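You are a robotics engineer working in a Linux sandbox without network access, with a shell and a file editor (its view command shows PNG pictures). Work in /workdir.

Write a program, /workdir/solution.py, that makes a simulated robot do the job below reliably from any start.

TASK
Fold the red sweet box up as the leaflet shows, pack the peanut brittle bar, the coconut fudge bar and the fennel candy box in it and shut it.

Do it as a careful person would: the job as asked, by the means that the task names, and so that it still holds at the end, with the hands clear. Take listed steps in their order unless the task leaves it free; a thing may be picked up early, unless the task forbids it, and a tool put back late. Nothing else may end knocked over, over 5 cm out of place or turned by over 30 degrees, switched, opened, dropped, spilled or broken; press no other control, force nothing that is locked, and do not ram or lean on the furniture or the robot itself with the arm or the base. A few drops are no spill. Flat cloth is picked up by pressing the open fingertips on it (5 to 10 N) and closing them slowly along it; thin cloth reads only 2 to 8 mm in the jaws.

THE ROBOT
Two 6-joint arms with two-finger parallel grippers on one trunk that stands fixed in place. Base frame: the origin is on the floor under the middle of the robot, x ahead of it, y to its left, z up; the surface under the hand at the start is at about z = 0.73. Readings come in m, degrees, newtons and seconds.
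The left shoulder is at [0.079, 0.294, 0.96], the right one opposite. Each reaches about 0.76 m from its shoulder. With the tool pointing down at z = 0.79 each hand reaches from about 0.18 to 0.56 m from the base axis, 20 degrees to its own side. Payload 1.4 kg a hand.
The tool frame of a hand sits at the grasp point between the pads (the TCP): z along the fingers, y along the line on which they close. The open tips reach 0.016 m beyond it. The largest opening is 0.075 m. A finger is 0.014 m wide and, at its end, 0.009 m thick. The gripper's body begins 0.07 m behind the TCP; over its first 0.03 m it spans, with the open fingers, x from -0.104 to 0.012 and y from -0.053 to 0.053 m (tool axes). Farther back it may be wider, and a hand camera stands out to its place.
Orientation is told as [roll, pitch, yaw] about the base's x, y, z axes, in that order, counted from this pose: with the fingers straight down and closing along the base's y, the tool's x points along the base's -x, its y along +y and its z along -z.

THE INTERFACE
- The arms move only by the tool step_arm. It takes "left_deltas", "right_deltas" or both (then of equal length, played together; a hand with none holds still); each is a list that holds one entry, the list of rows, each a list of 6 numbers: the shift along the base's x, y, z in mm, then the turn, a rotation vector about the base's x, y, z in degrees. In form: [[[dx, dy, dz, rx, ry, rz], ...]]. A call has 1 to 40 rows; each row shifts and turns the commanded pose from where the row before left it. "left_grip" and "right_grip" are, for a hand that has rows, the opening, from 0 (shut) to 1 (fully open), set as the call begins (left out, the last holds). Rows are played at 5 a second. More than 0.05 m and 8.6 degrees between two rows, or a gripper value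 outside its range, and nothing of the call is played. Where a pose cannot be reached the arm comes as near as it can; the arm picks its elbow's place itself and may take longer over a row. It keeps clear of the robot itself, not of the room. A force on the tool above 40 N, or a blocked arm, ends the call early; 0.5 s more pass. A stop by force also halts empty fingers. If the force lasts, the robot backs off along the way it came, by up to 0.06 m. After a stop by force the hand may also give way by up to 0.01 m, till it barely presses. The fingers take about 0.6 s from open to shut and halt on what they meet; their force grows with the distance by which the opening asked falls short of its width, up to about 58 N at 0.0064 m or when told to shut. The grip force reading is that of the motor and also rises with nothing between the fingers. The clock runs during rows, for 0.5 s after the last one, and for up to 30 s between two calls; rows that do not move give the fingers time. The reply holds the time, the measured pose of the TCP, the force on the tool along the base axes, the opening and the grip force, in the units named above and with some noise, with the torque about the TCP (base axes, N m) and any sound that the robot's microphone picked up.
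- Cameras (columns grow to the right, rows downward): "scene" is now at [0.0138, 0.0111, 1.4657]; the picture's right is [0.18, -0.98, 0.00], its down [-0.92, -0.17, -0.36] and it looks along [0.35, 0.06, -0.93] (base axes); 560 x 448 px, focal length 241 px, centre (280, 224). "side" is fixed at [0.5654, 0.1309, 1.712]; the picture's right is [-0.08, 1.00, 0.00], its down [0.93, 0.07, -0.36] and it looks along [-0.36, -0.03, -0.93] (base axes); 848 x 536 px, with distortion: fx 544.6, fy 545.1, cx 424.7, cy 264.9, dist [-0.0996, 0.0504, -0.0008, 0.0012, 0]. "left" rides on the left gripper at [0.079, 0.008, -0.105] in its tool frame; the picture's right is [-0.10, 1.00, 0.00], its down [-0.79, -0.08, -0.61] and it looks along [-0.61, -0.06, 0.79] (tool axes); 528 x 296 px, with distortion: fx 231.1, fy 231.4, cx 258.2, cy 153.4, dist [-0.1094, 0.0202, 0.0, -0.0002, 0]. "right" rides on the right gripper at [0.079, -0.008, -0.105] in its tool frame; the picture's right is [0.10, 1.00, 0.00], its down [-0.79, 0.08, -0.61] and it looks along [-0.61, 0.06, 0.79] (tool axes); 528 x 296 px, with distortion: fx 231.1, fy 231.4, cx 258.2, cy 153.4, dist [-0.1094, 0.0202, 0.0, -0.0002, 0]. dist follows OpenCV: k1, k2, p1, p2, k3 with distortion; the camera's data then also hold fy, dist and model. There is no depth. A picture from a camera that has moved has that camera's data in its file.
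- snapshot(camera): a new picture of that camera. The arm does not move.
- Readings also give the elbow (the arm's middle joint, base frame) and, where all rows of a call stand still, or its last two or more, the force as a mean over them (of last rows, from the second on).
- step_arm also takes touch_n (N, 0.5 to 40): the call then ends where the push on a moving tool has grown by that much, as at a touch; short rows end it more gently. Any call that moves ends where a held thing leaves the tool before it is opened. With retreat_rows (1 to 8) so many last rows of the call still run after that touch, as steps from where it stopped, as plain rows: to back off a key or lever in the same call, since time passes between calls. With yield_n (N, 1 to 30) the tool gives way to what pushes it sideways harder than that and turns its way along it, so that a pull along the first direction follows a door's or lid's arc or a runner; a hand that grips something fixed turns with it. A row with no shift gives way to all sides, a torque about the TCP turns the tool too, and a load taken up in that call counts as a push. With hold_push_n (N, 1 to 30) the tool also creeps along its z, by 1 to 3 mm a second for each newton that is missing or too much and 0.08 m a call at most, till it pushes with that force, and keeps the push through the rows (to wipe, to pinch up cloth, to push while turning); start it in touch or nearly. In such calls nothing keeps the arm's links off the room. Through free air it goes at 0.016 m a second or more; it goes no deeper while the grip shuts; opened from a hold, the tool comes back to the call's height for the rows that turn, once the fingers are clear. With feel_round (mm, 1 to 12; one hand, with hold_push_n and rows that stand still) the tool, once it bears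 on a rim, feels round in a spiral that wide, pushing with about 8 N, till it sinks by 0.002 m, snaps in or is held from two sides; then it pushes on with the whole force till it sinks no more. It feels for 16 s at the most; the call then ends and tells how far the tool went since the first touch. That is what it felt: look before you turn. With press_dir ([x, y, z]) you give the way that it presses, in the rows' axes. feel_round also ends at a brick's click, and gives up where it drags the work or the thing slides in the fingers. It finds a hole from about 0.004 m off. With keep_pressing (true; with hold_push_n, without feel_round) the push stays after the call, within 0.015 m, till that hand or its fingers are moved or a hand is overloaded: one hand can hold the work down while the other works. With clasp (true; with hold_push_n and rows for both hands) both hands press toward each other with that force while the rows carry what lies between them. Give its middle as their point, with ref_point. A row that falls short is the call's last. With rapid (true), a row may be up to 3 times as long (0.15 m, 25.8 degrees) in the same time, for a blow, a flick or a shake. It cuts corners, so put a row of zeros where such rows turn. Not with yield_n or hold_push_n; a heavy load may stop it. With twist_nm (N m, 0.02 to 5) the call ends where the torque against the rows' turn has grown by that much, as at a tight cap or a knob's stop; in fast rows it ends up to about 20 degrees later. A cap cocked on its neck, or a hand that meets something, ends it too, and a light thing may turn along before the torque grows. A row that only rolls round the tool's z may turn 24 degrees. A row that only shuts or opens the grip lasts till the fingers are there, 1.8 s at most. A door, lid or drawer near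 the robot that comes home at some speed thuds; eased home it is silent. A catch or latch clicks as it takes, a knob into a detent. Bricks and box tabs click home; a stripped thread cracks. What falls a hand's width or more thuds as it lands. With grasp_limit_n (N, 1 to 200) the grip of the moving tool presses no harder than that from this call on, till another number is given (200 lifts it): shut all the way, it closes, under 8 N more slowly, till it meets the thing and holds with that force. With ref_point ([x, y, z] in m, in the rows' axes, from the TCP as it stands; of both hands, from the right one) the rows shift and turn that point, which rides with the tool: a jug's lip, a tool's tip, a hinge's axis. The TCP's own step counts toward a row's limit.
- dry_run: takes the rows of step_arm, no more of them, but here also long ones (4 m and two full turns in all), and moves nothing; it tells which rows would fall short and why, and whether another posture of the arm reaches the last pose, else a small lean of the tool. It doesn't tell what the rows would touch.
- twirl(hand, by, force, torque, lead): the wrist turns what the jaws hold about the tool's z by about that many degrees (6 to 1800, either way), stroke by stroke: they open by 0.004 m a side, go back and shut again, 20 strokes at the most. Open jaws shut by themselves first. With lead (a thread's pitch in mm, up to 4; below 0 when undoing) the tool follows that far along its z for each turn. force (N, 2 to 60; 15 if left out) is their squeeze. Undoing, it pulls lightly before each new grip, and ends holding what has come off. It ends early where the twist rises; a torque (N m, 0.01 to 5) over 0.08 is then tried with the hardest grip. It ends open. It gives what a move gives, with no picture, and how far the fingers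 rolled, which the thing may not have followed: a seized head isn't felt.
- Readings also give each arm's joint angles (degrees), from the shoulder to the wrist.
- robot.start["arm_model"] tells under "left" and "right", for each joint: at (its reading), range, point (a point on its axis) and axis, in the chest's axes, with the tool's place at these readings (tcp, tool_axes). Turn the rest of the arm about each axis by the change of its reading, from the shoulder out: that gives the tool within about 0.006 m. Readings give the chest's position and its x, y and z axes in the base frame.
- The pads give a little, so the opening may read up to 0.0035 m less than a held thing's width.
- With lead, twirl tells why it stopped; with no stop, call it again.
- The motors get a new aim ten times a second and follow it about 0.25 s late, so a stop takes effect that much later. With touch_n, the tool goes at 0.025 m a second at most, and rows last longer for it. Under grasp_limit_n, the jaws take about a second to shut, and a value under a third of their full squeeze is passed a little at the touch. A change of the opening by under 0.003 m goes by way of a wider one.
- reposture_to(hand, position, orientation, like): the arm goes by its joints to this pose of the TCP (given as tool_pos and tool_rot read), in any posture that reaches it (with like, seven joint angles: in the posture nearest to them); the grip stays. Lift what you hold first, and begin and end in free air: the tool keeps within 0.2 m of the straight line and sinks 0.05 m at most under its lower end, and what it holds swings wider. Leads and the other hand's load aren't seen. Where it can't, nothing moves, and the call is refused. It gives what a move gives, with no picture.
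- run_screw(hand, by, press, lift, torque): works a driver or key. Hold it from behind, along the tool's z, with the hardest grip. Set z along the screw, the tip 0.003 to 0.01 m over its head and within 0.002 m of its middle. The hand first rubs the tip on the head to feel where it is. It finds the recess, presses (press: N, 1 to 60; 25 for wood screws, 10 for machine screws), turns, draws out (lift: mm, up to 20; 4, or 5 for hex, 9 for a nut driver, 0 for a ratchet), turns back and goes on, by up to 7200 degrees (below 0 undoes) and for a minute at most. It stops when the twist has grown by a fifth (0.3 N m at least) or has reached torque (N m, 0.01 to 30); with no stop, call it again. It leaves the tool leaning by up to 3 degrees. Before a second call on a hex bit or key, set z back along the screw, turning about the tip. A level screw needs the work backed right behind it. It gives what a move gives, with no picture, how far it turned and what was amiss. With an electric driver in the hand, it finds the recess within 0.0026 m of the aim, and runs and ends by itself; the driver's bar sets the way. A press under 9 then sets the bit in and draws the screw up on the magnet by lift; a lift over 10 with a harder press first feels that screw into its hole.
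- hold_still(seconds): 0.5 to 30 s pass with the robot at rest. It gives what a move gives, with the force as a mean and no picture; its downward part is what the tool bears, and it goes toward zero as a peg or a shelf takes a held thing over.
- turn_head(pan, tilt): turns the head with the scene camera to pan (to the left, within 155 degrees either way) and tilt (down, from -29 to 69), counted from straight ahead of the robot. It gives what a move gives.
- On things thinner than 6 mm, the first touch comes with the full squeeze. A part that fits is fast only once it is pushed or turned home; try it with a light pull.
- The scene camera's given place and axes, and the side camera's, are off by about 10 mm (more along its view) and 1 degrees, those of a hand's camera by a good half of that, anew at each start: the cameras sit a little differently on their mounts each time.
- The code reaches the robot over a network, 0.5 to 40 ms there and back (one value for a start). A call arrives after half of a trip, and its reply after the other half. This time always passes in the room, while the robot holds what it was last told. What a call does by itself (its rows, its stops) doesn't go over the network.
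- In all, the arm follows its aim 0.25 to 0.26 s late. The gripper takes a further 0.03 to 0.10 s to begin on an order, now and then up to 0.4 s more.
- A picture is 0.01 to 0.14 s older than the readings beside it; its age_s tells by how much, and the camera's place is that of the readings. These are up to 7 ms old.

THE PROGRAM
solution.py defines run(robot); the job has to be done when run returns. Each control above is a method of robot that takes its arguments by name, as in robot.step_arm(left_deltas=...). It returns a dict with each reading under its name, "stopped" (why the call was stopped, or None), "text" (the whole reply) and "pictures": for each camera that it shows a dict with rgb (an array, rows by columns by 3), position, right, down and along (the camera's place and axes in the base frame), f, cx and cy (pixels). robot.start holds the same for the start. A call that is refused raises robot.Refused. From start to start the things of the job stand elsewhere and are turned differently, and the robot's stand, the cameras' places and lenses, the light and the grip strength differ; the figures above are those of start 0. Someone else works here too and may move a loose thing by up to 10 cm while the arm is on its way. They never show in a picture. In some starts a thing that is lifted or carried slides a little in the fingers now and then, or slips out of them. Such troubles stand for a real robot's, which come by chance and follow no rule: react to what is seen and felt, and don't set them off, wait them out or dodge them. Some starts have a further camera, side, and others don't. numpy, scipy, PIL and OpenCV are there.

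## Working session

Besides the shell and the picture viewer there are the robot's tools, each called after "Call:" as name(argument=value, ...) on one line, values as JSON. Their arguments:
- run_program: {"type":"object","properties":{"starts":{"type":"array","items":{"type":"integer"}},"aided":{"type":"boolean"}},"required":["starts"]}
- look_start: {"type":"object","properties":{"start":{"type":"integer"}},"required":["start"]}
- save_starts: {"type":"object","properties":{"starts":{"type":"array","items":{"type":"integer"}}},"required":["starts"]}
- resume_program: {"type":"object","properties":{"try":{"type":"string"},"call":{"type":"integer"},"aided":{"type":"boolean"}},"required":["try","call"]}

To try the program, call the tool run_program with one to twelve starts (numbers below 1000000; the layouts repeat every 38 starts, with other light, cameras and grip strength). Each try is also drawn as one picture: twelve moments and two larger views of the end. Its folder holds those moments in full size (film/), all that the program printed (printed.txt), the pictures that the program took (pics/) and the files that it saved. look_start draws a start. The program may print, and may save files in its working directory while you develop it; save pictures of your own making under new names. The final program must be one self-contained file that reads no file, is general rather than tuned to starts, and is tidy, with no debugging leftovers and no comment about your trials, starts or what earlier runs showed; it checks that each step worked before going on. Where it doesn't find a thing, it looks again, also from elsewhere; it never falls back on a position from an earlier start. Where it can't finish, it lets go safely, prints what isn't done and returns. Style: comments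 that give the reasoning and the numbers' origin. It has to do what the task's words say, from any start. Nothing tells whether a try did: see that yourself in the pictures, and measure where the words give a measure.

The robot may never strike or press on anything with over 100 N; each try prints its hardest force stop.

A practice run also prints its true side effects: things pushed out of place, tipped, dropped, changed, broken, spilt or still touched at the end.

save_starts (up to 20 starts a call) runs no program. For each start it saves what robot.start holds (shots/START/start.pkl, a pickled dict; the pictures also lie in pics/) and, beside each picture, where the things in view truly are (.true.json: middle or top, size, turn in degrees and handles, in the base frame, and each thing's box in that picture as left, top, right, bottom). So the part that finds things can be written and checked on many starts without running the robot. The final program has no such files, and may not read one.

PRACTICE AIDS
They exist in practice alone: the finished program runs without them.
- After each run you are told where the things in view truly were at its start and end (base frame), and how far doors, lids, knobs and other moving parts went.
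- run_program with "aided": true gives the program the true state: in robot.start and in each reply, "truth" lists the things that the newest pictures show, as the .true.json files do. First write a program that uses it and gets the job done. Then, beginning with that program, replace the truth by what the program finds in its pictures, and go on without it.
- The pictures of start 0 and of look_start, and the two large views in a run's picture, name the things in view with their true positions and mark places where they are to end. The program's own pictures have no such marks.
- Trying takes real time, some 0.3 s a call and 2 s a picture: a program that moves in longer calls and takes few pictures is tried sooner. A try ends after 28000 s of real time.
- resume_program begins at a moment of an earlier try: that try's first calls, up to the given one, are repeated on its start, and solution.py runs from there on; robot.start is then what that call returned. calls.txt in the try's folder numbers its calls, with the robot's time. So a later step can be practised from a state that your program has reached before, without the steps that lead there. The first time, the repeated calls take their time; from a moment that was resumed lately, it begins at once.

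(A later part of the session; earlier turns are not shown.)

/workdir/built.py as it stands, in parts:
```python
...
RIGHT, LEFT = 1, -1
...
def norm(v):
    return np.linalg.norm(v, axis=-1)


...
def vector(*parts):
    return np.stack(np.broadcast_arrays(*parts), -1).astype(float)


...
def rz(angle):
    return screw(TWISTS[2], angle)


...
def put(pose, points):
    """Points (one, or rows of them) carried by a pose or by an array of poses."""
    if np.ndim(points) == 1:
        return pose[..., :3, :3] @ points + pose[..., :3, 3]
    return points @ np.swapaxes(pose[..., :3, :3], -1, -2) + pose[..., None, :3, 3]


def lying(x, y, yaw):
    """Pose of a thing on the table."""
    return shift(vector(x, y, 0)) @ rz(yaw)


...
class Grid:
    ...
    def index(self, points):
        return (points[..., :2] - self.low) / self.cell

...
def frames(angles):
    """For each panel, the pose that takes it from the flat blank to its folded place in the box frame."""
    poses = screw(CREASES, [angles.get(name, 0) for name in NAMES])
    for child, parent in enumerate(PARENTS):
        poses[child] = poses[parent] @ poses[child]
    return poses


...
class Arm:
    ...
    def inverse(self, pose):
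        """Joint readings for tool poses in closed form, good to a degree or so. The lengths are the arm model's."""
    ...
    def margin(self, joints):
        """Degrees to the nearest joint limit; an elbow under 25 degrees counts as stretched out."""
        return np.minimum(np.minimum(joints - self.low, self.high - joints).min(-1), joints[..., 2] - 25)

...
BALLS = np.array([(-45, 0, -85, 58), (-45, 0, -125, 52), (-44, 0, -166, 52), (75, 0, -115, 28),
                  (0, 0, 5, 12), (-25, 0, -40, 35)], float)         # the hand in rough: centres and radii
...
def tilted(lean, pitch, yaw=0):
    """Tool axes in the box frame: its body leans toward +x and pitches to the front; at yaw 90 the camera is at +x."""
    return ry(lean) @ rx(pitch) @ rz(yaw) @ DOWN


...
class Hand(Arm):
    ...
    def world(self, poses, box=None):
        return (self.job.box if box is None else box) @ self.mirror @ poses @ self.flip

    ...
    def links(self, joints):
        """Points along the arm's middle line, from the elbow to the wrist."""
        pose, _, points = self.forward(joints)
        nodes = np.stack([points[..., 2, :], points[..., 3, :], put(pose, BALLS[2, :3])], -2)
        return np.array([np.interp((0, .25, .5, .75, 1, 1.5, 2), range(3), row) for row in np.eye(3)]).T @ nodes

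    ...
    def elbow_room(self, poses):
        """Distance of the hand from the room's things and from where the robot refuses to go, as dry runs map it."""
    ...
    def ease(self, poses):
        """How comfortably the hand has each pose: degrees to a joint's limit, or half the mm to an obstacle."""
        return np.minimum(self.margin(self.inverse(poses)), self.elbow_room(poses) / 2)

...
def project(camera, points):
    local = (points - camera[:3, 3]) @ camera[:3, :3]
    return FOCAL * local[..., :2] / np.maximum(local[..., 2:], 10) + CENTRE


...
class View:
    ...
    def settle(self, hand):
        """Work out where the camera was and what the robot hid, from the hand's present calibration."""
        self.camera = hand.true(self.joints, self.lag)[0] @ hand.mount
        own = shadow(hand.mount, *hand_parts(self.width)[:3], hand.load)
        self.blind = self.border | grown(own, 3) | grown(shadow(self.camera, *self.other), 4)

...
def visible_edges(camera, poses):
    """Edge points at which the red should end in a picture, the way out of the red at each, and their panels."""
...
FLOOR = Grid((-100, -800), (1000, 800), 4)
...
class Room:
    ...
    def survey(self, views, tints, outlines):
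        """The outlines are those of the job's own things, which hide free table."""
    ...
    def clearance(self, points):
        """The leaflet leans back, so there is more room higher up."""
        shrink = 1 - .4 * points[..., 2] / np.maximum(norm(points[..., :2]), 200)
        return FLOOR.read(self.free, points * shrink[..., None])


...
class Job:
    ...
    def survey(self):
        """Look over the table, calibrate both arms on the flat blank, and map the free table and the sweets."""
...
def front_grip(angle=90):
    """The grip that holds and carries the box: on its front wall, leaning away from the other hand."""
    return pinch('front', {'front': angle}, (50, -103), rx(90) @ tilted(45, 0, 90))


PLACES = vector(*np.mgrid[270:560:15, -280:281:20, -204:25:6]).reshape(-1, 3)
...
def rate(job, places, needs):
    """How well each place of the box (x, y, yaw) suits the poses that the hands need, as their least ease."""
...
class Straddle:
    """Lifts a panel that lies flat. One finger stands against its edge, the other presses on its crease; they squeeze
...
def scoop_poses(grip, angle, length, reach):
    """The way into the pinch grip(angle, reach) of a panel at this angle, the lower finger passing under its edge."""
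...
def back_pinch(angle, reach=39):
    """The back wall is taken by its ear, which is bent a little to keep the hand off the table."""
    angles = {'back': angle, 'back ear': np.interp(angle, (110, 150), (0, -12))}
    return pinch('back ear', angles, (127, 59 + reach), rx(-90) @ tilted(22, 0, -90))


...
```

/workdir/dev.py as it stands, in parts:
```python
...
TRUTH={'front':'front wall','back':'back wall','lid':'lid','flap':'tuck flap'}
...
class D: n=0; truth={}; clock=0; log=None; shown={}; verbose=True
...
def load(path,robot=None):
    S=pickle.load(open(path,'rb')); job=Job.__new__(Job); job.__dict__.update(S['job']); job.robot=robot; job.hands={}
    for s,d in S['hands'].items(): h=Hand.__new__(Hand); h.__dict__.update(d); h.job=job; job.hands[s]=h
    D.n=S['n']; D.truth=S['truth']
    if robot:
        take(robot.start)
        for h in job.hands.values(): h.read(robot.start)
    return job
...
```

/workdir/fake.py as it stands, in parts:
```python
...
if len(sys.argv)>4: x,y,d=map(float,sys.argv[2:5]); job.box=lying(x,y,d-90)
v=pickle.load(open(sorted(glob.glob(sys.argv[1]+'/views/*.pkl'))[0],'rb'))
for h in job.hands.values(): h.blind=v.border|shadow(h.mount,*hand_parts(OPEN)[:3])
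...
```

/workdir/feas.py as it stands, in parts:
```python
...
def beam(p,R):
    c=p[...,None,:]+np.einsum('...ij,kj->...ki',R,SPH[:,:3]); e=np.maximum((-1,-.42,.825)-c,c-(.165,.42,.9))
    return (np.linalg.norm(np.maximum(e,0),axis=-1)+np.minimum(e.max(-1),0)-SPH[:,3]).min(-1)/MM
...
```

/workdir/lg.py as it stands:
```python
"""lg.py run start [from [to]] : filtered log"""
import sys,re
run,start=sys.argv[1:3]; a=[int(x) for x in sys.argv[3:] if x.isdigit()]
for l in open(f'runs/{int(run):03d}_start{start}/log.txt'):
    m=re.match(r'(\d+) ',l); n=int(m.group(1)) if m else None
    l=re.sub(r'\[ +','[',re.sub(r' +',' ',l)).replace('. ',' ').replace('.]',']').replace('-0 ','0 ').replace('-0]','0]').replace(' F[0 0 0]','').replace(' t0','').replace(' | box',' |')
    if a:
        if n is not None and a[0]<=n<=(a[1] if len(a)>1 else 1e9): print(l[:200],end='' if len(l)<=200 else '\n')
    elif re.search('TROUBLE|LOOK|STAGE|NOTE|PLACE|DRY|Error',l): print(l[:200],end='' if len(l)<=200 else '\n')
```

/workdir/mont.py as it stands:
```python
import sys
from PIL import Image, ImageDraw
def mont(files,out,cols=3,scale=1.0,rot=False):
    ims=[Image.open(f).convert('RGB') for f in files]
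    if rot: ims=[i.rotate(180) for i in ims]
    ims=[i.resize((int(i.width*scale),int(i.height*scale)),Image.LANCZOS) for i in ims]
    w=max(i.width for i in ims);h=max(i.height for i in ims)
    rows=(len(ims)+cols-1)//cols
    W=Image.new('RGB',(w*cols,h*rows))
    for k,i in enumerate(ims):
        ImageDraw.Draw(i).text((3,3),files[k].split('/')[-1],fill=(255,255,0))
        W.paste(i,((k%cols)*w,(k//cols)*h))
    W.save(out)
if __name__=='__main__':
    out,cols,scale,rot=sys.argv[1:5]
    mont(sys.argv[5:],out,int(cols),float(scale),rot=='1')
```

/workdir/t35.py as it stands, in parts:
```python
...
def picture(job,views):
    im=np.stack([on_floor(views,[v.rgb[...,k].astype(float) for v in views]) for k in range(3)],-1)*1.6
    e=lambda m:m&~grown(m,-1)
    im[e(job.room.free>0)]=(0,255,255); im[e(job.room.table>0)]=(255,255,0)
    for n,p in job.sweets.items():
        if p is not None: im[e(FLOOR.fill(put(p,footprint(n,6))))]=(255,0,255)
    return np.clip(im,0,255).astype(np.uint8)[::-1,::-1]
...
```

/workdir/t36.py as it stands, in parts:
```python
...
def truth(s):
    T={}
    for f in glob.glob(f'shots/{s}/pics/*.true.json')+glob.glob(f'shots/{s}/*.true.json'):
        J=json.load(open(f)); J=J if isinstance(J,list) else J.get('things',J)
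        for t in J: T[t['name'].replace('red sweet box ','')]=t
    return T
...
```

```bash
cd /workdir; python3 lg.py 91 14 221 262 | grep -v NOTE | cut -c1-170; ls runs/091_start14/film
```

```text
221 397s LOOK 359/388 s4 cpu0.1 [360.9 -123.8 -30.4] err [-1 -0.1 0.3] {} 
221 397s TRY fold_back() 3
221 397s PLACE [360 -120 -30] ['right', 'left'] [3]
222 399s arrange:1414 l [49 -56 44] err[0 2 -2][-1 0 0] F[0 0 -8] w2.5 |[1 0.1 -0.3]
224 406s travel:628 r [141 134 65] err[-3 10 9][2 0 0] w49.6 |[0.5 0.9 -0.3]
225 407s scoop:1727 r [124 127 50] err[-3 32 24][7 1 0] w49.6 |[0.5 0.9 -0.3]
226 408s scoop:1728 r [120 120 48] err[-7 33 19][8 1 0] w17.6 |[0.5 0.9 -0.3]
227 410s shut_jaws:1733 r [120 120 48] err[-7 34 19][8 1 0] w0.0 |[0.5 0.9 -0.3]
227 410s PRINT trouble: the jaws missed the card
227 410s TROUBLE Trouble('the jaws missed the card') ['counted:129', 'fold_back:1804', 'scoop:1729', 'shut_jaws:1735']
228 411s retreat:654 r [121 122 48] err[-6 35 19][8 2 0] w0.0 |[0.5 0.9 -0.3]
229 412s retreat:655 r [121 122 48] err[-6 35 19][8 2 0] w25.8 |[0.5 0.9 -0.3]
230 413s retreat:659 r [136 105 84] err[0 2 -1][0 0 0] w25.8 |[0.5 0.9 -0.1]
232 415s retreat:654 l [49 -57 43] err[1 1 -2][-1 0 0] w2.5 |[0.5 0.9 -0.1]
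233 416s retreat:655 l [49 -56 47] err[0 1 2][0 0 0] w25.8 front=88 |[0.9 2.3 0 ] t11
234 418s retreat:659 l [88 -57 96] err[4 0 0][0 0 0] w25.8 front=83 |[-7.6 -4.9 -0.6] t18
237 424s travel:628 r [224 48 217] err[1 1 2][0 0 0] w25.8 |[-7.6 -4.9 -0.6] t18
239 426s travel:628 l [127 13 85] err[0 0 0][0 0 0] w74.7 front=85 Lfrontear=-9 |[-3 15.1 -7.1] t18
242 429s travel:628 l [129 -51 82] err[0 2 0][0 0 0] w74.7 |[-2.1 15.6 -7.5] t18
243 429s LOOK none [375.9 -128.8 -37.6] err [4.1 -15.2 7.5] {'front': 5} WRONG
243 429s TRY fold_back() 4
243 429s PLACE [360 -120 -30] ['right', 'left'] [3]
245 435s travel:628 l [87 -66 105] err[1 0 -1][0 0 0] w34.6 |[0 0 0] t18
246 436s hold:1378 l [52 -43 67] err[2 20 22][4 1 0] w34.6 front=95 back=20 |[29.5 28.9 -2.6]
247 438s hold:1379 l [52 -49 67] err[2 13 21][3 1 0] w0.1 front=72 |[30.3 29.5 -2.6]
247 438s PRINT trouble: the jaws missed the front wall
247 438s TROUBLE Trouble('the jaws missed the front wall') ['counted:129', 'fold_back:1798', 'arrange:1411', 'bring:1401', 'hold:1381']
249 439s retreat:654 l [48 -54 63] err[-2 9 17][2 1 0] w0.1 front=62 |[35.3 34.5 -2.6]
250 441s retreat:655 l [45 -60 56] err[-5 3 11][1 2 0] w25.9 front=52 frontear=-10 Lfrontear=-6 |[39.7 51.8 -3.6]
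251 442s retreat:659 l [84 -64 98] err[-1 1 2][0 1 0] w26.1 front=71 Lfrontear=-10 |[38.9 51.2 -3.6] t5
254 446s travel:628 l [144 -27 83] err[3 -2 1][0 0 0] w75.1 |[39.5 55.4 -3.4] t20
257 449s travel:628 l [132 16 77] err[2 -1 1][0 0 0] w75.1 |[39.5 55.4 -3.4] t20
258 449s LOOK none [395.7 -193.9 -41 ] err [-36.1 -57.6 3.4] {'front': 14} WRONG
258 449s TRY fold_back() 5
258 449s PLACE [360 -120 -30] ['right', 'left'] [3.1]
260 453s travel:628 l [88 -84 102] err[2 1 0][0 0 0] w33.5 |[2 -2.3 0.8] t20
261 454s hold:1378 l [51 -75 41] err[1 -2 -2][0 0 0] w33.5 front=81 |[18.5 19.9 0.2]
262 456s hold:1379 l [51 -70 44] err[1 3 1][0 0 0] w0.1 |[18.8 24.2 0 ] t21
262 456s PRINT trouble: the jaws missed the front wall
262 456s TROUBLE Trouble('the jaws missed the front wall') ['counted:129', 'fold_back:1798', 'arrange:1411', 'bring:1401', 'hold:1381']
00_0s.png
01_26s.png
02_53s.png
03_79s.png
04_110s.png
05_136s.png
06_174s.png
07_211s.png
08_273s.png
09_343s.png
10_406s.png
11_484s.png
```

```bash
cd /workdir; ls runs/091_start6/film runs/091_start6/pics | head -70 | tr '\n' ' '; cat > vw.py <<'E'
"""vw.py run start n.. : hand views with the true box drawn"""
import sys,glob,dev
from dev import *
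def draw(v,box,angles,im,col):
    P,A,N=visible_edges(v.camera,box@frames(angles))
    for p in project(v.camera,P): cv2.circle(im,(int(p[0]*4),int(p[1]*4)),4,col,-1,cv2.LINE_AA,2)
def get(d,n): return pickle.load(open(f'{d}/views/{n:04d}.pkl','rb'))
def grid(ims,cols=2,out='v/a.png'):
    ims+= [0*ims[0]]*(-len(ims)%cols); cv2.imwrite(out,np.vstack([np.hstack(ims[i:i+cols]) for i in range(0,len(ims),cols)])[...,::-1])
if __name__=='__main__':
    d=f'runs/{int(sys.argv[1]):03d}_start{sys.argv[2]}'; ns=np.array(sorted(int(f[-8:-4]) for f in glob.glob(d+'/views/*'))); ims=[]
    for n in map(int,sys.argv[3:]):
        n=ns[np.abs(ns-n).argmin()]; v=get(d,n); im=v.rgb.copy(); cv2.putText(im,str(n),(5,20),0,.7,(255,255,0),2); ims.append(im)
    grid(ims)
E
python3 vw.py 91 6 264 267 272 275 288 306
```

```text
runs/091_start6/film: 00_0s.png 01_27s.png 02_52s.png 03_83s.png 04_112s.png 05_144s.png 06_200s.png 07_252s.png 08_319s.png 09_401s.png 10_508s.png 11_611s.png  runs/091_start6/pics: 000_left.json 000_left.png 000_right.json 000_right.png 000_scene.json 000_scene.png 000_side.json 000_side.png 002_right.json 002_right.png 004_left.json 004_left.png 008_right.json 008_right.png 011_right.json 011_right.png 014_right.json 014_right.png 018_right.json 018_right.png 021_left.json 021_left.png 024_left.json 024_left.png 028_left.json 028_left.png 031_left.json 031_left.png 038_right.json 038_right.png 041_right.json 041_right.png 045_right.json 045_right.png 049_right.json 049_right.png 053_right.json 053_right.png 056_right.json 056_right.png 060_right.json 060_right.png 064_right.json 064_right.png 070_left.json 070_left.png 074_left.json 074_left.png 077_left.json 077_left.png 081_left.json 081_left.png 084_left.json 084_left.png 088_left.json 
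```

View /workdir/v/a.png

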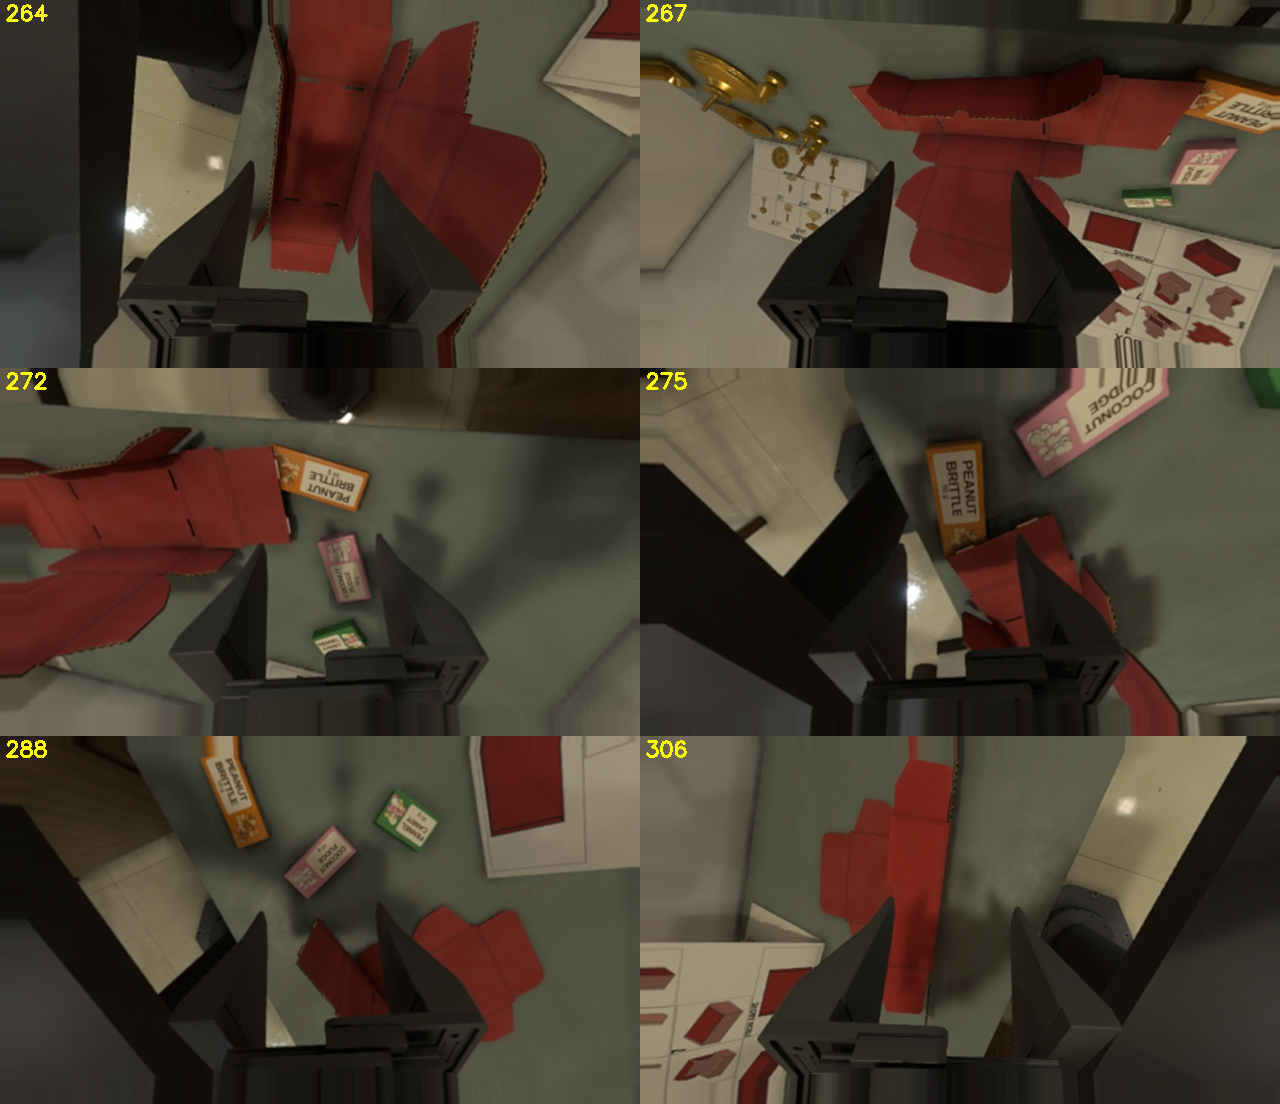

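```bash
cd /workdir; python3 mont.py v/a.png 2 1 0 runs/091_start14/film/10_406s.png runs/091_start14/pics/000_scene.png; python3 - <<'E'
import dev
from dev import *
job=load(sorted(glob.glob('runs/091_start14/st/0221*'))[0]); R=job.hands[RIGHT]
for p in scoop_poses(back_pinch,21,57,39):
    W=R.world(p); q=R.inverse(W); print(q.round(),R.links(q)[[0,4,6]].round().tolist(),put(W,BALLS[:,:3]).round().tolist(),R.elbow_room(W).round())
E
```

```text
[-23.  59.  79.  85.  63.  98.] [[287.0, -397.0, 365.0], [478.0, -479.0, 221.0], [431.0, -458.0, 168.0]] [[402.0, -405.0, 112.0], [418.0, -431.0, 138.0], [434.0, -457.0, 165.0], [497.0, -344.0, 163.0], [400.0, -316.0, 65.0], [399.0, -362.0, 88.0]] 12.0
[-20.  59.  89.  75.  61. 101.] [[290.0, -384.0, 368.0], [461.0, -446.0, 193.0], [414.0, -429.0, 138.0]] [[385.0, -375.0, 83.0], [401.0, -402.0, 109.0], [417.0, -428.0, 136.0], [480.0, -315.0, 134.0], [382.0, -287.0, 35.0], [382.0, -333.0, 58.0]] 32.0
[-20.  57.  91.  75.  61. 101.] [[288.0, -383.0, 372.0], [458.0, -444.0, 196.0], [411.0, -427.0, 142.0]] [[382.0, -374.0, 86.0], [397.0, -400.0, 112.0], [414.0, -426.0, 140.0], [477.0, -313.0, 138.0], [379.0, -285.0, 39.0], [379.0, -331.0, 62.0]] 36.0
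[-20.  57.  91.  74.  61. 101.] [[288.0, -382.0, 372.0], [456.0, -443.0, 194.0], [408.0, -426.0, 139.0]] [[380.0, -372.0, 83.0], [395.0, -398.0, 110.0], [411.0, -424.0, 137.0], [474.0, -311.0, 135.0], [377.0, -283.0, 36.0], [377.0, -329.0, 59.0]] 36.0
```

View /workdir/v/a.png

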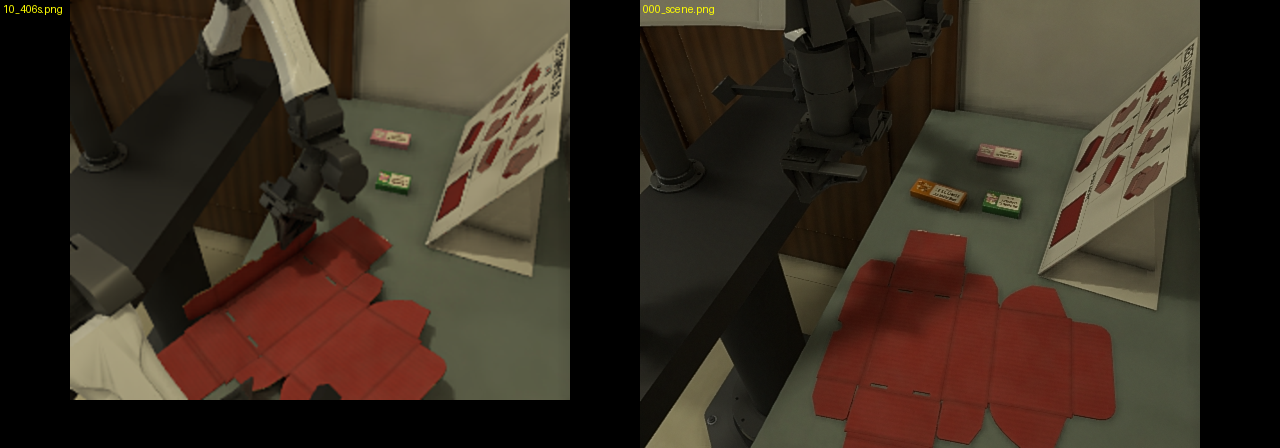

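```bash
cd /workdir; cat t35.py | head -30; python3 vw.py 91 14 14 18 240 255
```

```text
from dev import *
import built
np.set_printoptions(precision=2)
def get(d):
    job=load(glob.glob(d+'/st/*survey.pkl')[0]); views=[pickle.load(open(f,'rb')) for f in sorted(glob.glob(d+'/views/*.pkl'))]; views=[v for v in views if v.n<=D.n]
    for v in views: v.settle(job.hands[v.side])
    return job,views
def picture(job,views):
    im=np.stack([on_floor(views,[v.rgb[...,k].astype(float) for v in views]) for k in range(3)],-1)*1.6
    e=lambda m:m&~grown(m,-1)
    im[e(job.room.free>0)]=(0,255,255); im[e(job.room.table>0)]=(255,255,0)
    for n,p in job.sweets.items():
        if p is not None: im[e(FLOOR.fill(put(p,footprint(n,6))))]=(255,0,255)
    return np.clip(im,0,255).astype(np.uint8)[::-1,::-1]
if __name__=='__main__':
    job,views=get(sys.argv[1]); print(job.tints)
    for v in views:
        f=Fit([v],job.box,{},(40,40,25,5,5,8),slack=(0,0)); print(v.n,v.side,v.joints.round(),f.expected,f.matched,difference(f.box,job.box))
    G=job.box@inv(true_box())
    for n in SWEETS:
        (L,W,H),c=SWEETS[n]; T=G@true_sweet(n)
        for v in views:
            P=put(T,vector(*np.mgrid[-.6:.61:.05,-.66:.67:.11],0).reshape(-1,3)*(L,W,0)+Z*H); S=vector(*np.mgrid[-.6:.61:.05,-.66:.67:.11],0).reshape(-1,3)
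            if v.sees(P).all():
                C=look_up(colours(v)-job.tints[v.side],project(v.camera,P)); lab=(np.abs(S[:,0]+.145)<.27)&(np.abs(S[:,1])<.35); ins=np.abs(S).max(1)<.5
                print(n[:6],v.n,np.percentile(C[lab],[25,50,75],axis=0).T.ravel(),np.percentile(C[ins&~lab],[25,50,75],axis=0).T.ravel(),round(norm(v.camera[:3,3]-T[:3,3])))
    cv2.imwrite('v/a.png',cv2.resize(picture(job,views),None,fx=3,fy=3)[...,::-1])
```

View /workdir/v/a.png

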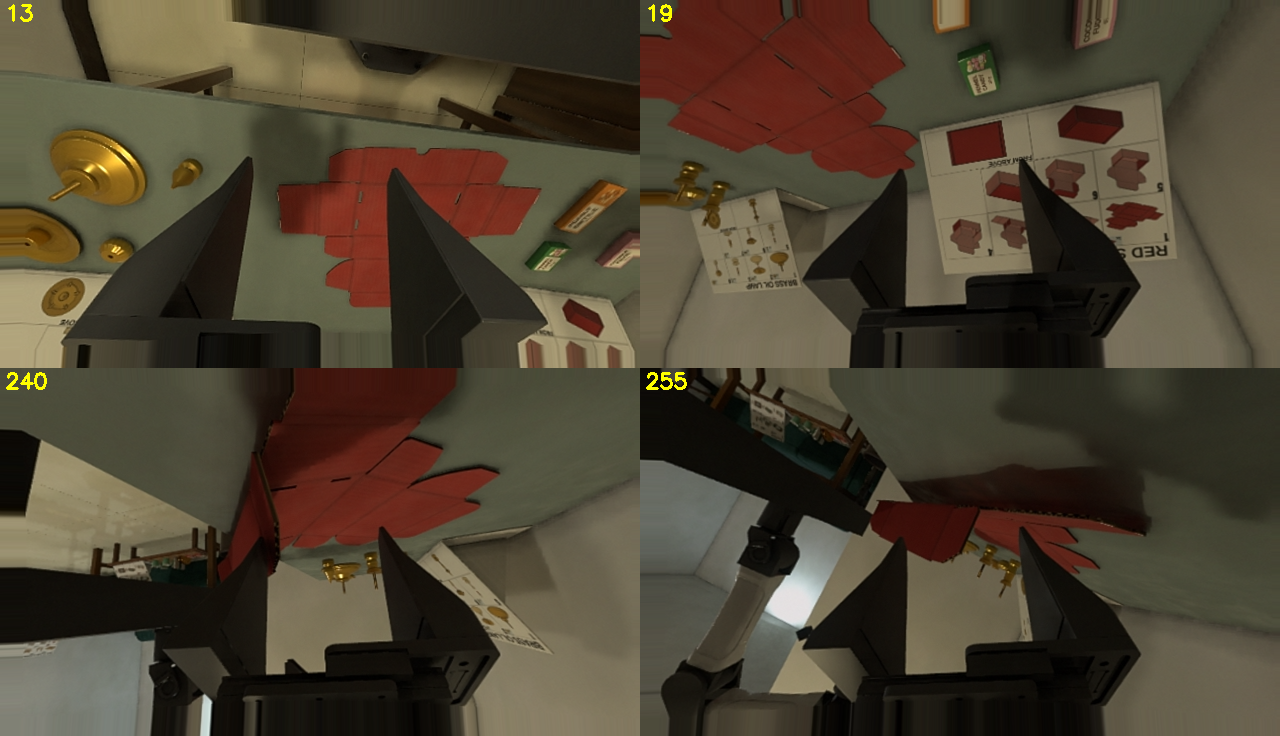

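```bash
cd /workdir; python3 - <<'E'
import dev
from dev import *
from t35 import picture
job=load(sorted(glob.glob('runs/091_start14/st/0221*'))[0])
for k,t in D.truth.items():
    if k not in TRUTH.values(): print(k,t.get('centre') or t.get('top'),t.get('size'))
ims=[]
for s in (14,6,9):
    job=load(glob.glob(f'runs/091_start{s}/st/*survey.pkl')[0]); views=[pickle.load(open(f,'rb')) for f in sorted(glob.glob(f'runs/091_start{s}/views/*.pkl'))[:26]]
    for v in views: v.settle(job.hands[v.side])
    im=picture(job,views).copy(); i=FLOOR.shape-1-FLOOR.index(vector(458,-444,0)); cv2.circle(im,(int(i[1]),int(i[0])),11,(255,0,0)); ims.append(cv2.resize(im[40:230],None,fx=2.2,fy=2.2))
    print(s,job.room.clearance(vector(458,-444,196)),job.room.clearance(vector(478,-479,221)))
cv2.imwrite('v/a.png',np.vstack(ims)[...,::-1])
E
```

```text
red sweet box [0.355, -0.123, 0.732] [0.186, 0.118, 0.003]
peanut brittle bar [0.358, 0.211, 0.738] [0.105, 0.042, 0.016]
inside [0.359, -0.125, 0.733] [0.142, 0.091]
coconut fudge bar [0.449, 0.366, 0.738] [0.09, 0.044, 0.017]
fennel candy box [0.485, 0.216, 0.739] [0.07, 0.046, 0.018]
pointed lamp finial [0.365, -0.485, 0.762] [0.032, 0.032, 0.064]
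short lamp stem [0.48, -0.485, 0.777] [0.034, 0.034, 0.094]
lamp foot [0.385, -0.625, 0.773] [0.132, 0.132, 0.086]
long lamp stem [0.565, -0.545, 0.79] [0.034, 0.034, 0.12]
leaflet [0.691, 0.265, 0.863] [0.42, 0.193, 0.265]
14 86.34813 66.573265
6 93.03763 68.8186
9 34.176014 4.0
```

View /workdir/v/a.png

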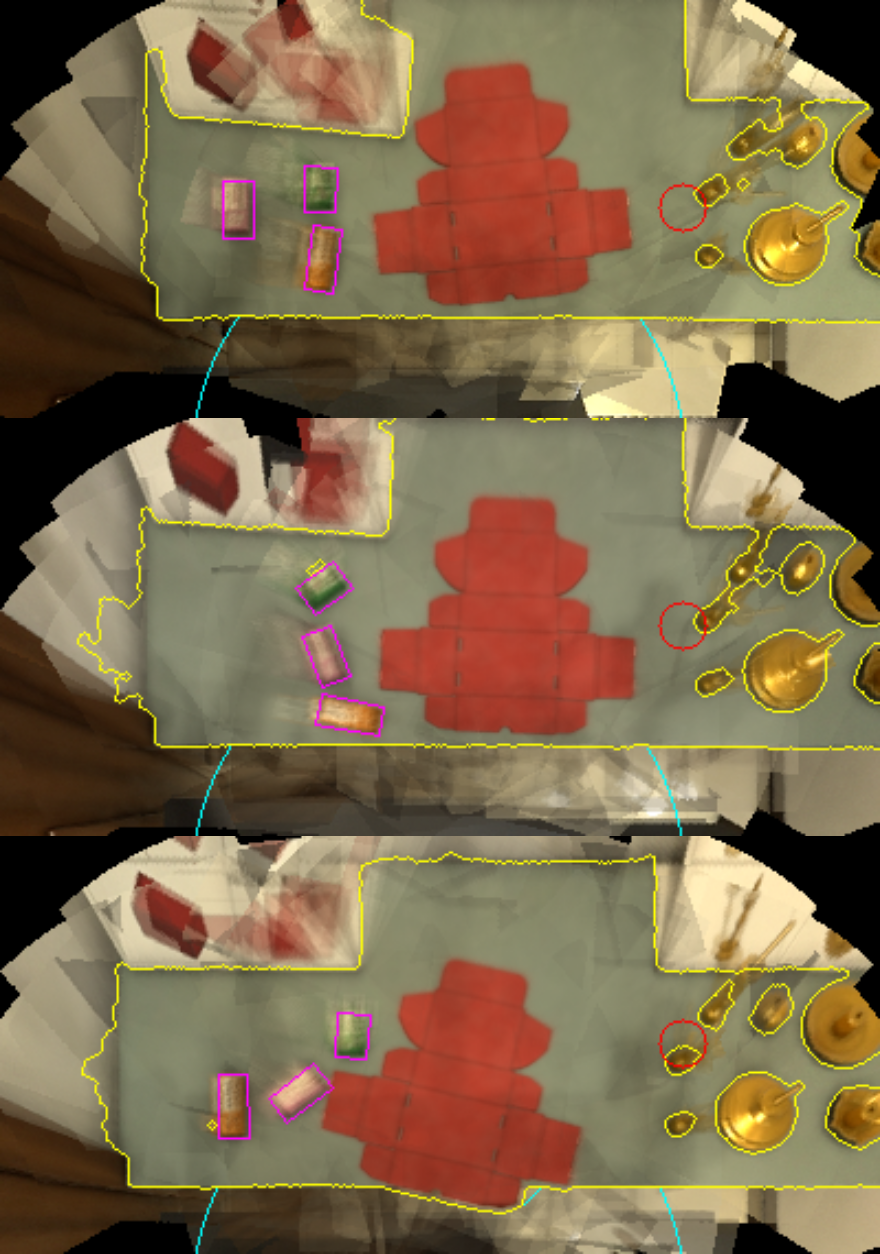

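```bash
cd /workdir; python3 lg.py 91 5 | sed -n '/fold_side/,$p' | cut -c1-150; python3 lg.py 91 5 600 650 | grep -v travel| cut -c1-150; python3 lg.py 91 3 432 462 | grep play | cut -c1-150
```

```text
507 872s STAGE fold_side(-1)
507 872s PLACE [405 80 -18] ['left', 'right'] [12]
515 884s LOOK 365/429 s1 cpu0.1 [400.7 78.9 -17.2] err [0.3 0.1 0.3] {} 
533 918s LOOK 417/471 s2 cpu0.2 [401.7 78.9 -17.5] err [-1.1 -0.5 0.3] {} 
533 918s PLACE [401.6 80.1 -17.2] ['left', 'right'] [10]
561 982s LOOK 376/433 s1 cpu0.2 [403.7 81.9 -17.4] err [1.8 -0.9 -0.4] {'left inner': 4} 
561 982s PLACE [402.3 80.5 -17.8] ['left', 'right'] [11.3]
570 999s NOTE stopped in row 3 (left hand): the held thing left the tool; the commanded pose is now the measured one {'stopped in row 3 (left hand)': 
579 1011s NOTE stopped in row 6 (left hand): the held thing left the tool; the commanded pose is now the measured one {'stopped in row 6 (left hand)':
587 1022s LOOK none [402.8 90.9 -16.1] err [10.2 2.4 -1.6] {'outer': -7, 'left outer': 38, 'left top': 10, 'left inner': 74} WRONG
587 1022s PLACE [402.8 90.9 -16.1] ['left', 'right'] [12]
602 1044s LOOK 341/442 s26 cpu0.2 [428.6 62.7 -20.4] err [1 -3.6 -0.2] {} 
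602 1044s PLACE [424.9 63 -20.6] ['left', 'right'] [12]
617 1067s LOOK 348/439 s2 cpu0.2 [432.5 60.7 -21.4] err [1.3 0.3 0.2] {} 
617 1067s PLACE [432.3 59.3 -21.2] ['left', 'right'] [12]
632 1089s LOOK 299/343 s5 cpu0.2 [426.6 66.7 -18.4] err [0.8 0 0.1] {} 
632 1089s PLACE [426.3 66 -18.3] ['left', 'right'] [12]
647 1115s LOOK 233/311 s8 cpu0.2 [435.5 60.7 -20.4] err [0.5 -0.7 -0.2] {'wing': -5} 
647 1115s PLACE [434.7 60.5 -20.6] ['left', 'right'] [12]
662 1141s LOOK 345/417 s6 cpu0.2 [442.5 54.6 -22.4] err [0.4 -0.8 -0.1] {'left front ear': 7} 
662 1141s PLACE [441.7 54.6 -22.5] ['left', 'right'] [10]
672 1161s NOTE stopped in row 3 (left hand): the held thing left the tool; the commanded pose is now the measured one {'stopped in row 3 (left hand)':
688 1185s LOOK none [425.6 66.7 -19.4] err [6.2 19.2 -3.1] {'left outer': 38, 'left top': 10, 'left inner': 69} WRONG
602 1044s LOOK 341/442 s26 cpu0.2 [428.6 62.7 -20.4] err [1 -3.6 -0.2] {} 
602 1044s TRY fold_side(-1) 5
602 1044s PLACE [424.9 63 -20.6] ['left', 'right'] [12]
603 1046s arrange:1414 r [51 -57 44] err[4 25 -1][3 0 -3] F[0 0 -8] w2.6 |[-1 3.6 0.2]
606 1052s straighten_back:1847 l [73 48 74] err[-15 17 22][4 2 2] w23.6 front=86 back=78 Lbackear=115 Louter=65 Ltop=42 Linner=72 |[0.1 9.3 -1.2]
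607 1054s straighten_back:1848 l [76 53 74] err[-12 22 22][5 2 2] w0.0 Lbackear=113 Louter=62 Ltop=44 Linner=70 |[0.1 9.3 -1.4]
608 1055s bend:1741 l [90 62 75] err[-1 45 33][10 1 0] F[0 0 -3] w0.0 Lbackear=115 Ltop=46 |[0.1 9.3 -1.4]
609 1056s straighten_back:1850 l [94 61 73] err[3 40 29][9 1 0] w0.0 Lbackear=113 |[0.1 9.3 -1.4]
610 1057s straighten_back:1851 l [92 58 74] err[1 38 29][9 1 0] w24.0 Lbackear=116 |[0.1 9.3 -1.1]
611 1058s straighten_back:1852 l [92 12 80] err[1 1 -5][0 0 0] w24.0 Lbackear=93 Louter=54 Ltop=44 Linner=68 |[0.1 9.3 -1 ]
617 1067s LOOK 348/439 s2 cpu0.2 [432.5 60.7 -21.4] err [1.3 0.3 0.2] {} 
617 1067s TRY fold_side(-1) 6
617 1067s PLACE [432.3 59.3 -21.2] ['left', 'right'] [12]
618 1069s arrange:1414 r [51 -61 44] err[4 29 -2][4 0 -4] F[0 0 -8] w2.6 |[-1.3 -0.3 -0.2]
621 1074s straighten_back:1847 l [94 55 70] err[4 27 19][6 -1 -1] w24.3 Lbackear=81 Louter=39 Ltop=48 Linner=71 |[-0.8 1 -0.5]
622 1076s straighten_back:1848 l [92 62 73] err[3 34 23][8 0 0] w0.0 Lbackear=76 Louter=33 |[-1.3 -0.3 -0.1]
623 1077s bend:1741 l [88 62 73] err[-3 46 32][10 1 0] F[0 0 -3] w0.0 Lbackear=83 Louter=36 |[-1.3 -0.3 -0.1]
624 1078s straighten_back:1850 l [90 61 72] err[-1 41 28][9 1 1] w0.0 |[-1.3 -0.3 0.1]
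625 1079s straighten_back:1851 l [90 56 70] err[-1 36 25][8 1 0] w23.7 Lbackear=77 Louter=30 Linner=74 |[-2.5 -2.9 1 ]
626 1080s straighten_back:1852 l [90 12 79] err[-1 1 -6][0 0 0] w23.7 back=77 Lbackear=85 Louter=43 Ltop=44 Linner=68 |[-4.8 -8.1 3.4]
632 1089s LOOK 299/343 s5 cpu0.2 [426.6 66.7 -18.4] err [0.8 0 0.1] {} 
632 1089s TRY fold_side(-1) 7
632 1089s PLACE [426.3 66 -18.3] ['left', 'right'] [12]
633 1091s arrange:1414 r [51 -61 44] err[4 23 -1][4 0 -1] F[0 0 -8] w2.6 |[-0.8 0 -0.1]
636 1098s straighten_back:1847 l [78 49 77] err[-16 19 26][4 4 2] w24.3 front=84 Lbackear=102 Louter=50 Linner=74 |[2.8 11.7 -2.6]
637 1100s straighten_back:1848 l [82 55 74] err[-12 25 22][6 3 2] w0.3 back=79 Lfrontear=85 Lbackear=113 Louter=55 Ltop=43 |[2.8 11.7 -2.7]
638 1101s bend:1741 l [90 60 73] err[-1 43 32][9 1 0] F[0 0 -3] w0.3 |[2.8 11.7 -2.6]
639 1102s straighten_back:1850 l [92 59 73] err[0 39 28][8 1 0] w0.3 |[2.8 11.7 -2.6]
640 1103s straighten_back:1851 l [92 60 73] err[1 40 28][8 0 -1] w23.9 back=81 Lfrontear=91 Lbackear=122 Louter=59 |[2.8 11.7 -2.6]
641 1104s straighten_back:1852 l [90 15 78] err[-1 5 -7][0 1 0] w24.1 Lfrontear=87 Lbackear=93 Louter=54 Ltop=45 Linner=70 |[2.2 10.4 -2.7]
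647 1115s LOOK 233/311 s8 cpu0.2 [435.5 60.7 -20.4] err [0.5 -0.7 -0.2] {'wing': -5} 
647 1115s TRY fold_side(-1) 8
647 1115s PLACE [434.7 60.5 -20.6] ['left', 'right'] [12]
648 1117s arrange:1414 r [51 -61 44] err[4 31 -2][5 0 -3] F[0 0 -8] w2.6 |[-0.5 0.7 0.2]
448 809s play:1692 l [197 -3 8] err[1 1 0][0 0 0] w74.9 |[-1.1 0.2 0.1]
449 810s play:1693 l [233 -11 2] err[1 1 2][0 0 0] F[0 0 -0.5] w74.9 |[-1.1 0.2 0.1]
450 811s play:1694 l [233 -11 2] err[5 1 2][0 -2 0] F[-0.5 0 -0.5] w75.0 |[-1.1 0.2 0.1]
451 812s play:1695 l [183 -7 3] err[2 0 1][0 0 0] F[0 0 -14] w74.6 |[-1.1 0.2 0.1]
452 814s play:1696 l [181 -7 3] err[1 1 1][-1 0 0] F[0 0 -14] w70.2 |[-1.1 0.2 0.1]
453 815s play:1703 l [148 -9 -1] err[1 -5 -4][-1 0 0] F[0 0 -18] w68.8 |[-1.1 0.2 0.1]
454 818s play:1705 l [153 -4 -1] err[1 0 -4][0 -1 0] F[0 0 -18] w58.2 front=91 Lfrontear=101 Lbackear=124 Ltop=11 Linner=39 |[-1.1 0.2 0.1]
456 822s play:1710 l [194 -3 42] err[9 0 1][-1 -3 1] w75.0 Lfrontear=93 Lbackear=118 Ltop=-1 Linner=20 |[-1.1 0.2 0.1]
457 824s play:1711 l [199 0 54] err[0 3 -1][0 0 1] w75.0 Lfrontear=86 Lbackear=94 |[-1.1 0.2 0.1]
```

```bash
cd /workdir; cat > t41.py <<'E'
import dev
from dev import *
def parts(job,place,needs):
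    box=lying(*place)
    for hand,poses in needs.items():
        for p in poses:
            W=hand.world(p,box); q=hand.inverse(W); c=put(W,BALLS[:,:3]); beyond=np.maximum((-1000,-420,95)-c,c-(165,420,170)); beam=norm(np.maximum(beyond,0))+np.minimum(beyond.max(-1),0)-BALLS[:,3]
            print(' ',hand.name,q.round(),'margin',hand.margin(q).round(),'beam',beam.min().round(),'room',(job.room.clearance(c)-BALLS[:,3]).min().round(),'ease',hand.ease(W).round())
    if len(needs)==2:
        a,b=([h.links(h.inverse(h.world(p,box))) for p in ps] for h,ps in needs.items()); print('  gap',[round(min(norm(x[:,None]-y).min() for y in b)) for x in a])
if __name__=='__main__':
  for s,n in ((14,155),(9,228)):
    job=load(sorted(glob.glob(f'runs/091_start{s}/st/0{n}*'))[0]); R,L=job.hands[RIGHT],job.hands[LEFT]
    lift=Straddle((117,120),Y,rz(-10.7)@tilted(10,0,90),48)
    poses=scoop_poses(back_pinch,18,57,39)+[back_pinch(90)]+lift.poses()
    for needs in ({R:poses,L:[front_grip()]},{L:poses,R:[front_grip()]}):
        r=rate(job,PLACES,needs); i=np.argsort(-r)[:4]; print(s,[(PLACES[k]+(0,0,90)).tolist()+[r[k].round(1)] for k in i]); parts(job,PLACES[i[0]],needs)
E
python3 t41.py
```

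```text
14 [[360.0, -120.0, -30.0, np.float32(3.0)], [360.0, -100.0, -30.0, np.float32(2.7)], [375.0, -100.0, -30.0, np.float32(2.1)], [375.0, -120.0, -30.0, np.float32(0.2)]]
  right [-23.  60.  79.  85.  63.  98.] margin 3.0 beam 180.0 room 12.0 ease 3.0
  right [-20.  59.  89.  75.  61. 101.] margin 13.0 beam 163.0 room 32.0 ease 13.0
  right [-20.  57.  91.  74.  61. 101.] margin 14.0 beam 158.0 room 36.0 ease 14.0
  right [-19.  57.  92.  73.  61. 101.] margin 15.0 beam 156.0 room 36.0 ease 15.0
  right [-14.  17. 145.  12.  69. 110.] margin 8.0 beam 78.0 room 21.0 ease 8.0
  right [  7.  35. 115.  29.  80. -39.] margin 59.0 beam 139.0 room 54.0 ease 27.0
  right [  7.  30. 114.  35.  80. -39.] margin 53.0 beam 139.0 room 58.0 ease 29.0
  right [ 31.  28. 158. -44. 126. -32.] margin 17.0 beam 36.0 room 89.0 ease 17.0
  left [ 39.  43.  96.  35.  46. -77.] margin 41.0 beam 131.0 room 192.0 ease 41.0
  gap [458, 446, 446, 446, 407, 299, 299, 266]
14 [[345.0, 20.0, 18.0, np.float32(-2.7)], [345.0, 0.0, 18.0, np.float32(-4.4)], [330.0, -20.0, 12.0, np.float32(-5.4)], [330.0, -40.0, 12.0, np.float32(-5.6)]]
  left [ -4.  65.  68.  90.  59. 102.] margin -2.0 beam 223.0 room 108.0 ease -2.0
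  left [ -1.  63.  78.  79.  57. 105.] margin 9.0 beam 201.0 room 118.0 ease 9.0
  left [ -1.  61.  81.  78.  57. 105.] margin 10.0 beam 195.0 room 120.0 ease 10.0
  left [ -1.  61.  82.  77.  57. 105.] margin 11.0 beam 192.0 room 120.0 ease 11.0
  left [  7.  22. 137.  13.  70. 118.] margin -0.0 beam 113.0 room 100.0 ease -0.0
  left [ 23.  42. 101.  35.  80. -36.] margin 53.0 beam 169.0 room 143.0 ease 53.0
  left [ 23.  38. 100.  41.  80. -36.] margin 47.0 beam 169.0 room 144.0 ease 47.0
  left [ 45.  32. 145. -33. 126. -33.] margin 30.0 beam 36.0 room 151.0 ease 18.0
  right [ 30.  25. 127.  17.  46. -70.] margin 44.0 beam 94.0 room 186.0 ease 44.0
  gap [472, 457, 456, 456, 405, 300, 300, 263]
9 [[360.0, -60.0, -24.0, np.float32(2.5)], [330.0, -40.0, -18.0, np.float32(2.2)], [345.0, -60.0, -24.0, np.float32(1.2)], [315.0, -40.0, -18.0, np.float32(0.6)]]
  right [-12.  62.  73.  86.  60.  98.] margin 2.0 beam 209.0 room 20.0 ease 2.0
  right [ -8.  61.  83.  75.  58. 101.] margin 13.0 beam 190.0 room 41.0 ease 13.0
  right [ -8.  59.  85.  74.  58. 101.] margin 14.0 beam 184.0 room 46.0 ease 14.0
  right [ -8.  59.  86.  73.  58. 101.] margin 15.0 beam 182.0 room 46.0 ease 15.0
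  right [  0.  20. 140.  10.  70. 114.] margin 4.0 beam 103.0 room 41.0 ease 4.0
  right [ 17.  40. 105.  32.  80. -40.] margin 56.0 beam 161.0 room 104.0 ease 52.0
  right [ 17.  36. 104.  37.  80. -40.] margin 51.0 beam 161.0 room 96.0 ease 48.0
  right [ 40.  30. 148. -36. 127. -35.] margin 27.0 beam 43.0 room 5.0 ease 3.0
  left [ 34.  33. 112.  23.  46. -77.] margin 41.0 beam 120.0 room 159.0 ease 41.0
  gap [463, 449, 448, 447, 397, 292, 292, 254]
9 [[315.0, 60.0, 18.0, np.float32(3.2)], [315.0, 40.0, 18.0, np.float32(3.2)], [315.0, 80.0, 18.0, np.float32(3.2)], [330.0, 60.0, 18.0, np.float32(2.7)]]
  left [-10.  59.  80.  82.  62.  96.] margin 6.0 beam 193.0 room 70.0 ease 6.0
  left [-7. 58. 90. 71. 60. 98.] margin 17.0 beam 171.0 room 73.0 ease 17.0
  left [-7. 56. 92. 71. 60. 99.] margin 17.0 beam 165.0 room 68.0 ease 17.0
  left [-7. 56. 93. 70. 60. 99.] margin 18.0 beam 162.0 room 68.0 ease 18.0
  left [ -0.  16. 146.   9.  69. 108.] margin 10.0 beam 83.0 room 111.0 ease 10.0
  left [ 20.  34. 115.  26.  79. -41.] margin 60.0 beam 139.0 room 137.0 ease 60.0
  left [ 20.  30. 114.  32.  79. -41.] margin 56.0 beam 139.0 room 146.0 ease 56.0
  left [ 45.  27. 157. -45. 126. -34.] margin 18.0 beam 6.0 room 152.0 ease 3.0
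  right [ 39.  25. 128.   7.  49. -64.] margin 47.0 beam 64.0 room 43.0 ease 22.0
  gap [466, 450, 450, 449, 399, 290, 290, 256]
```

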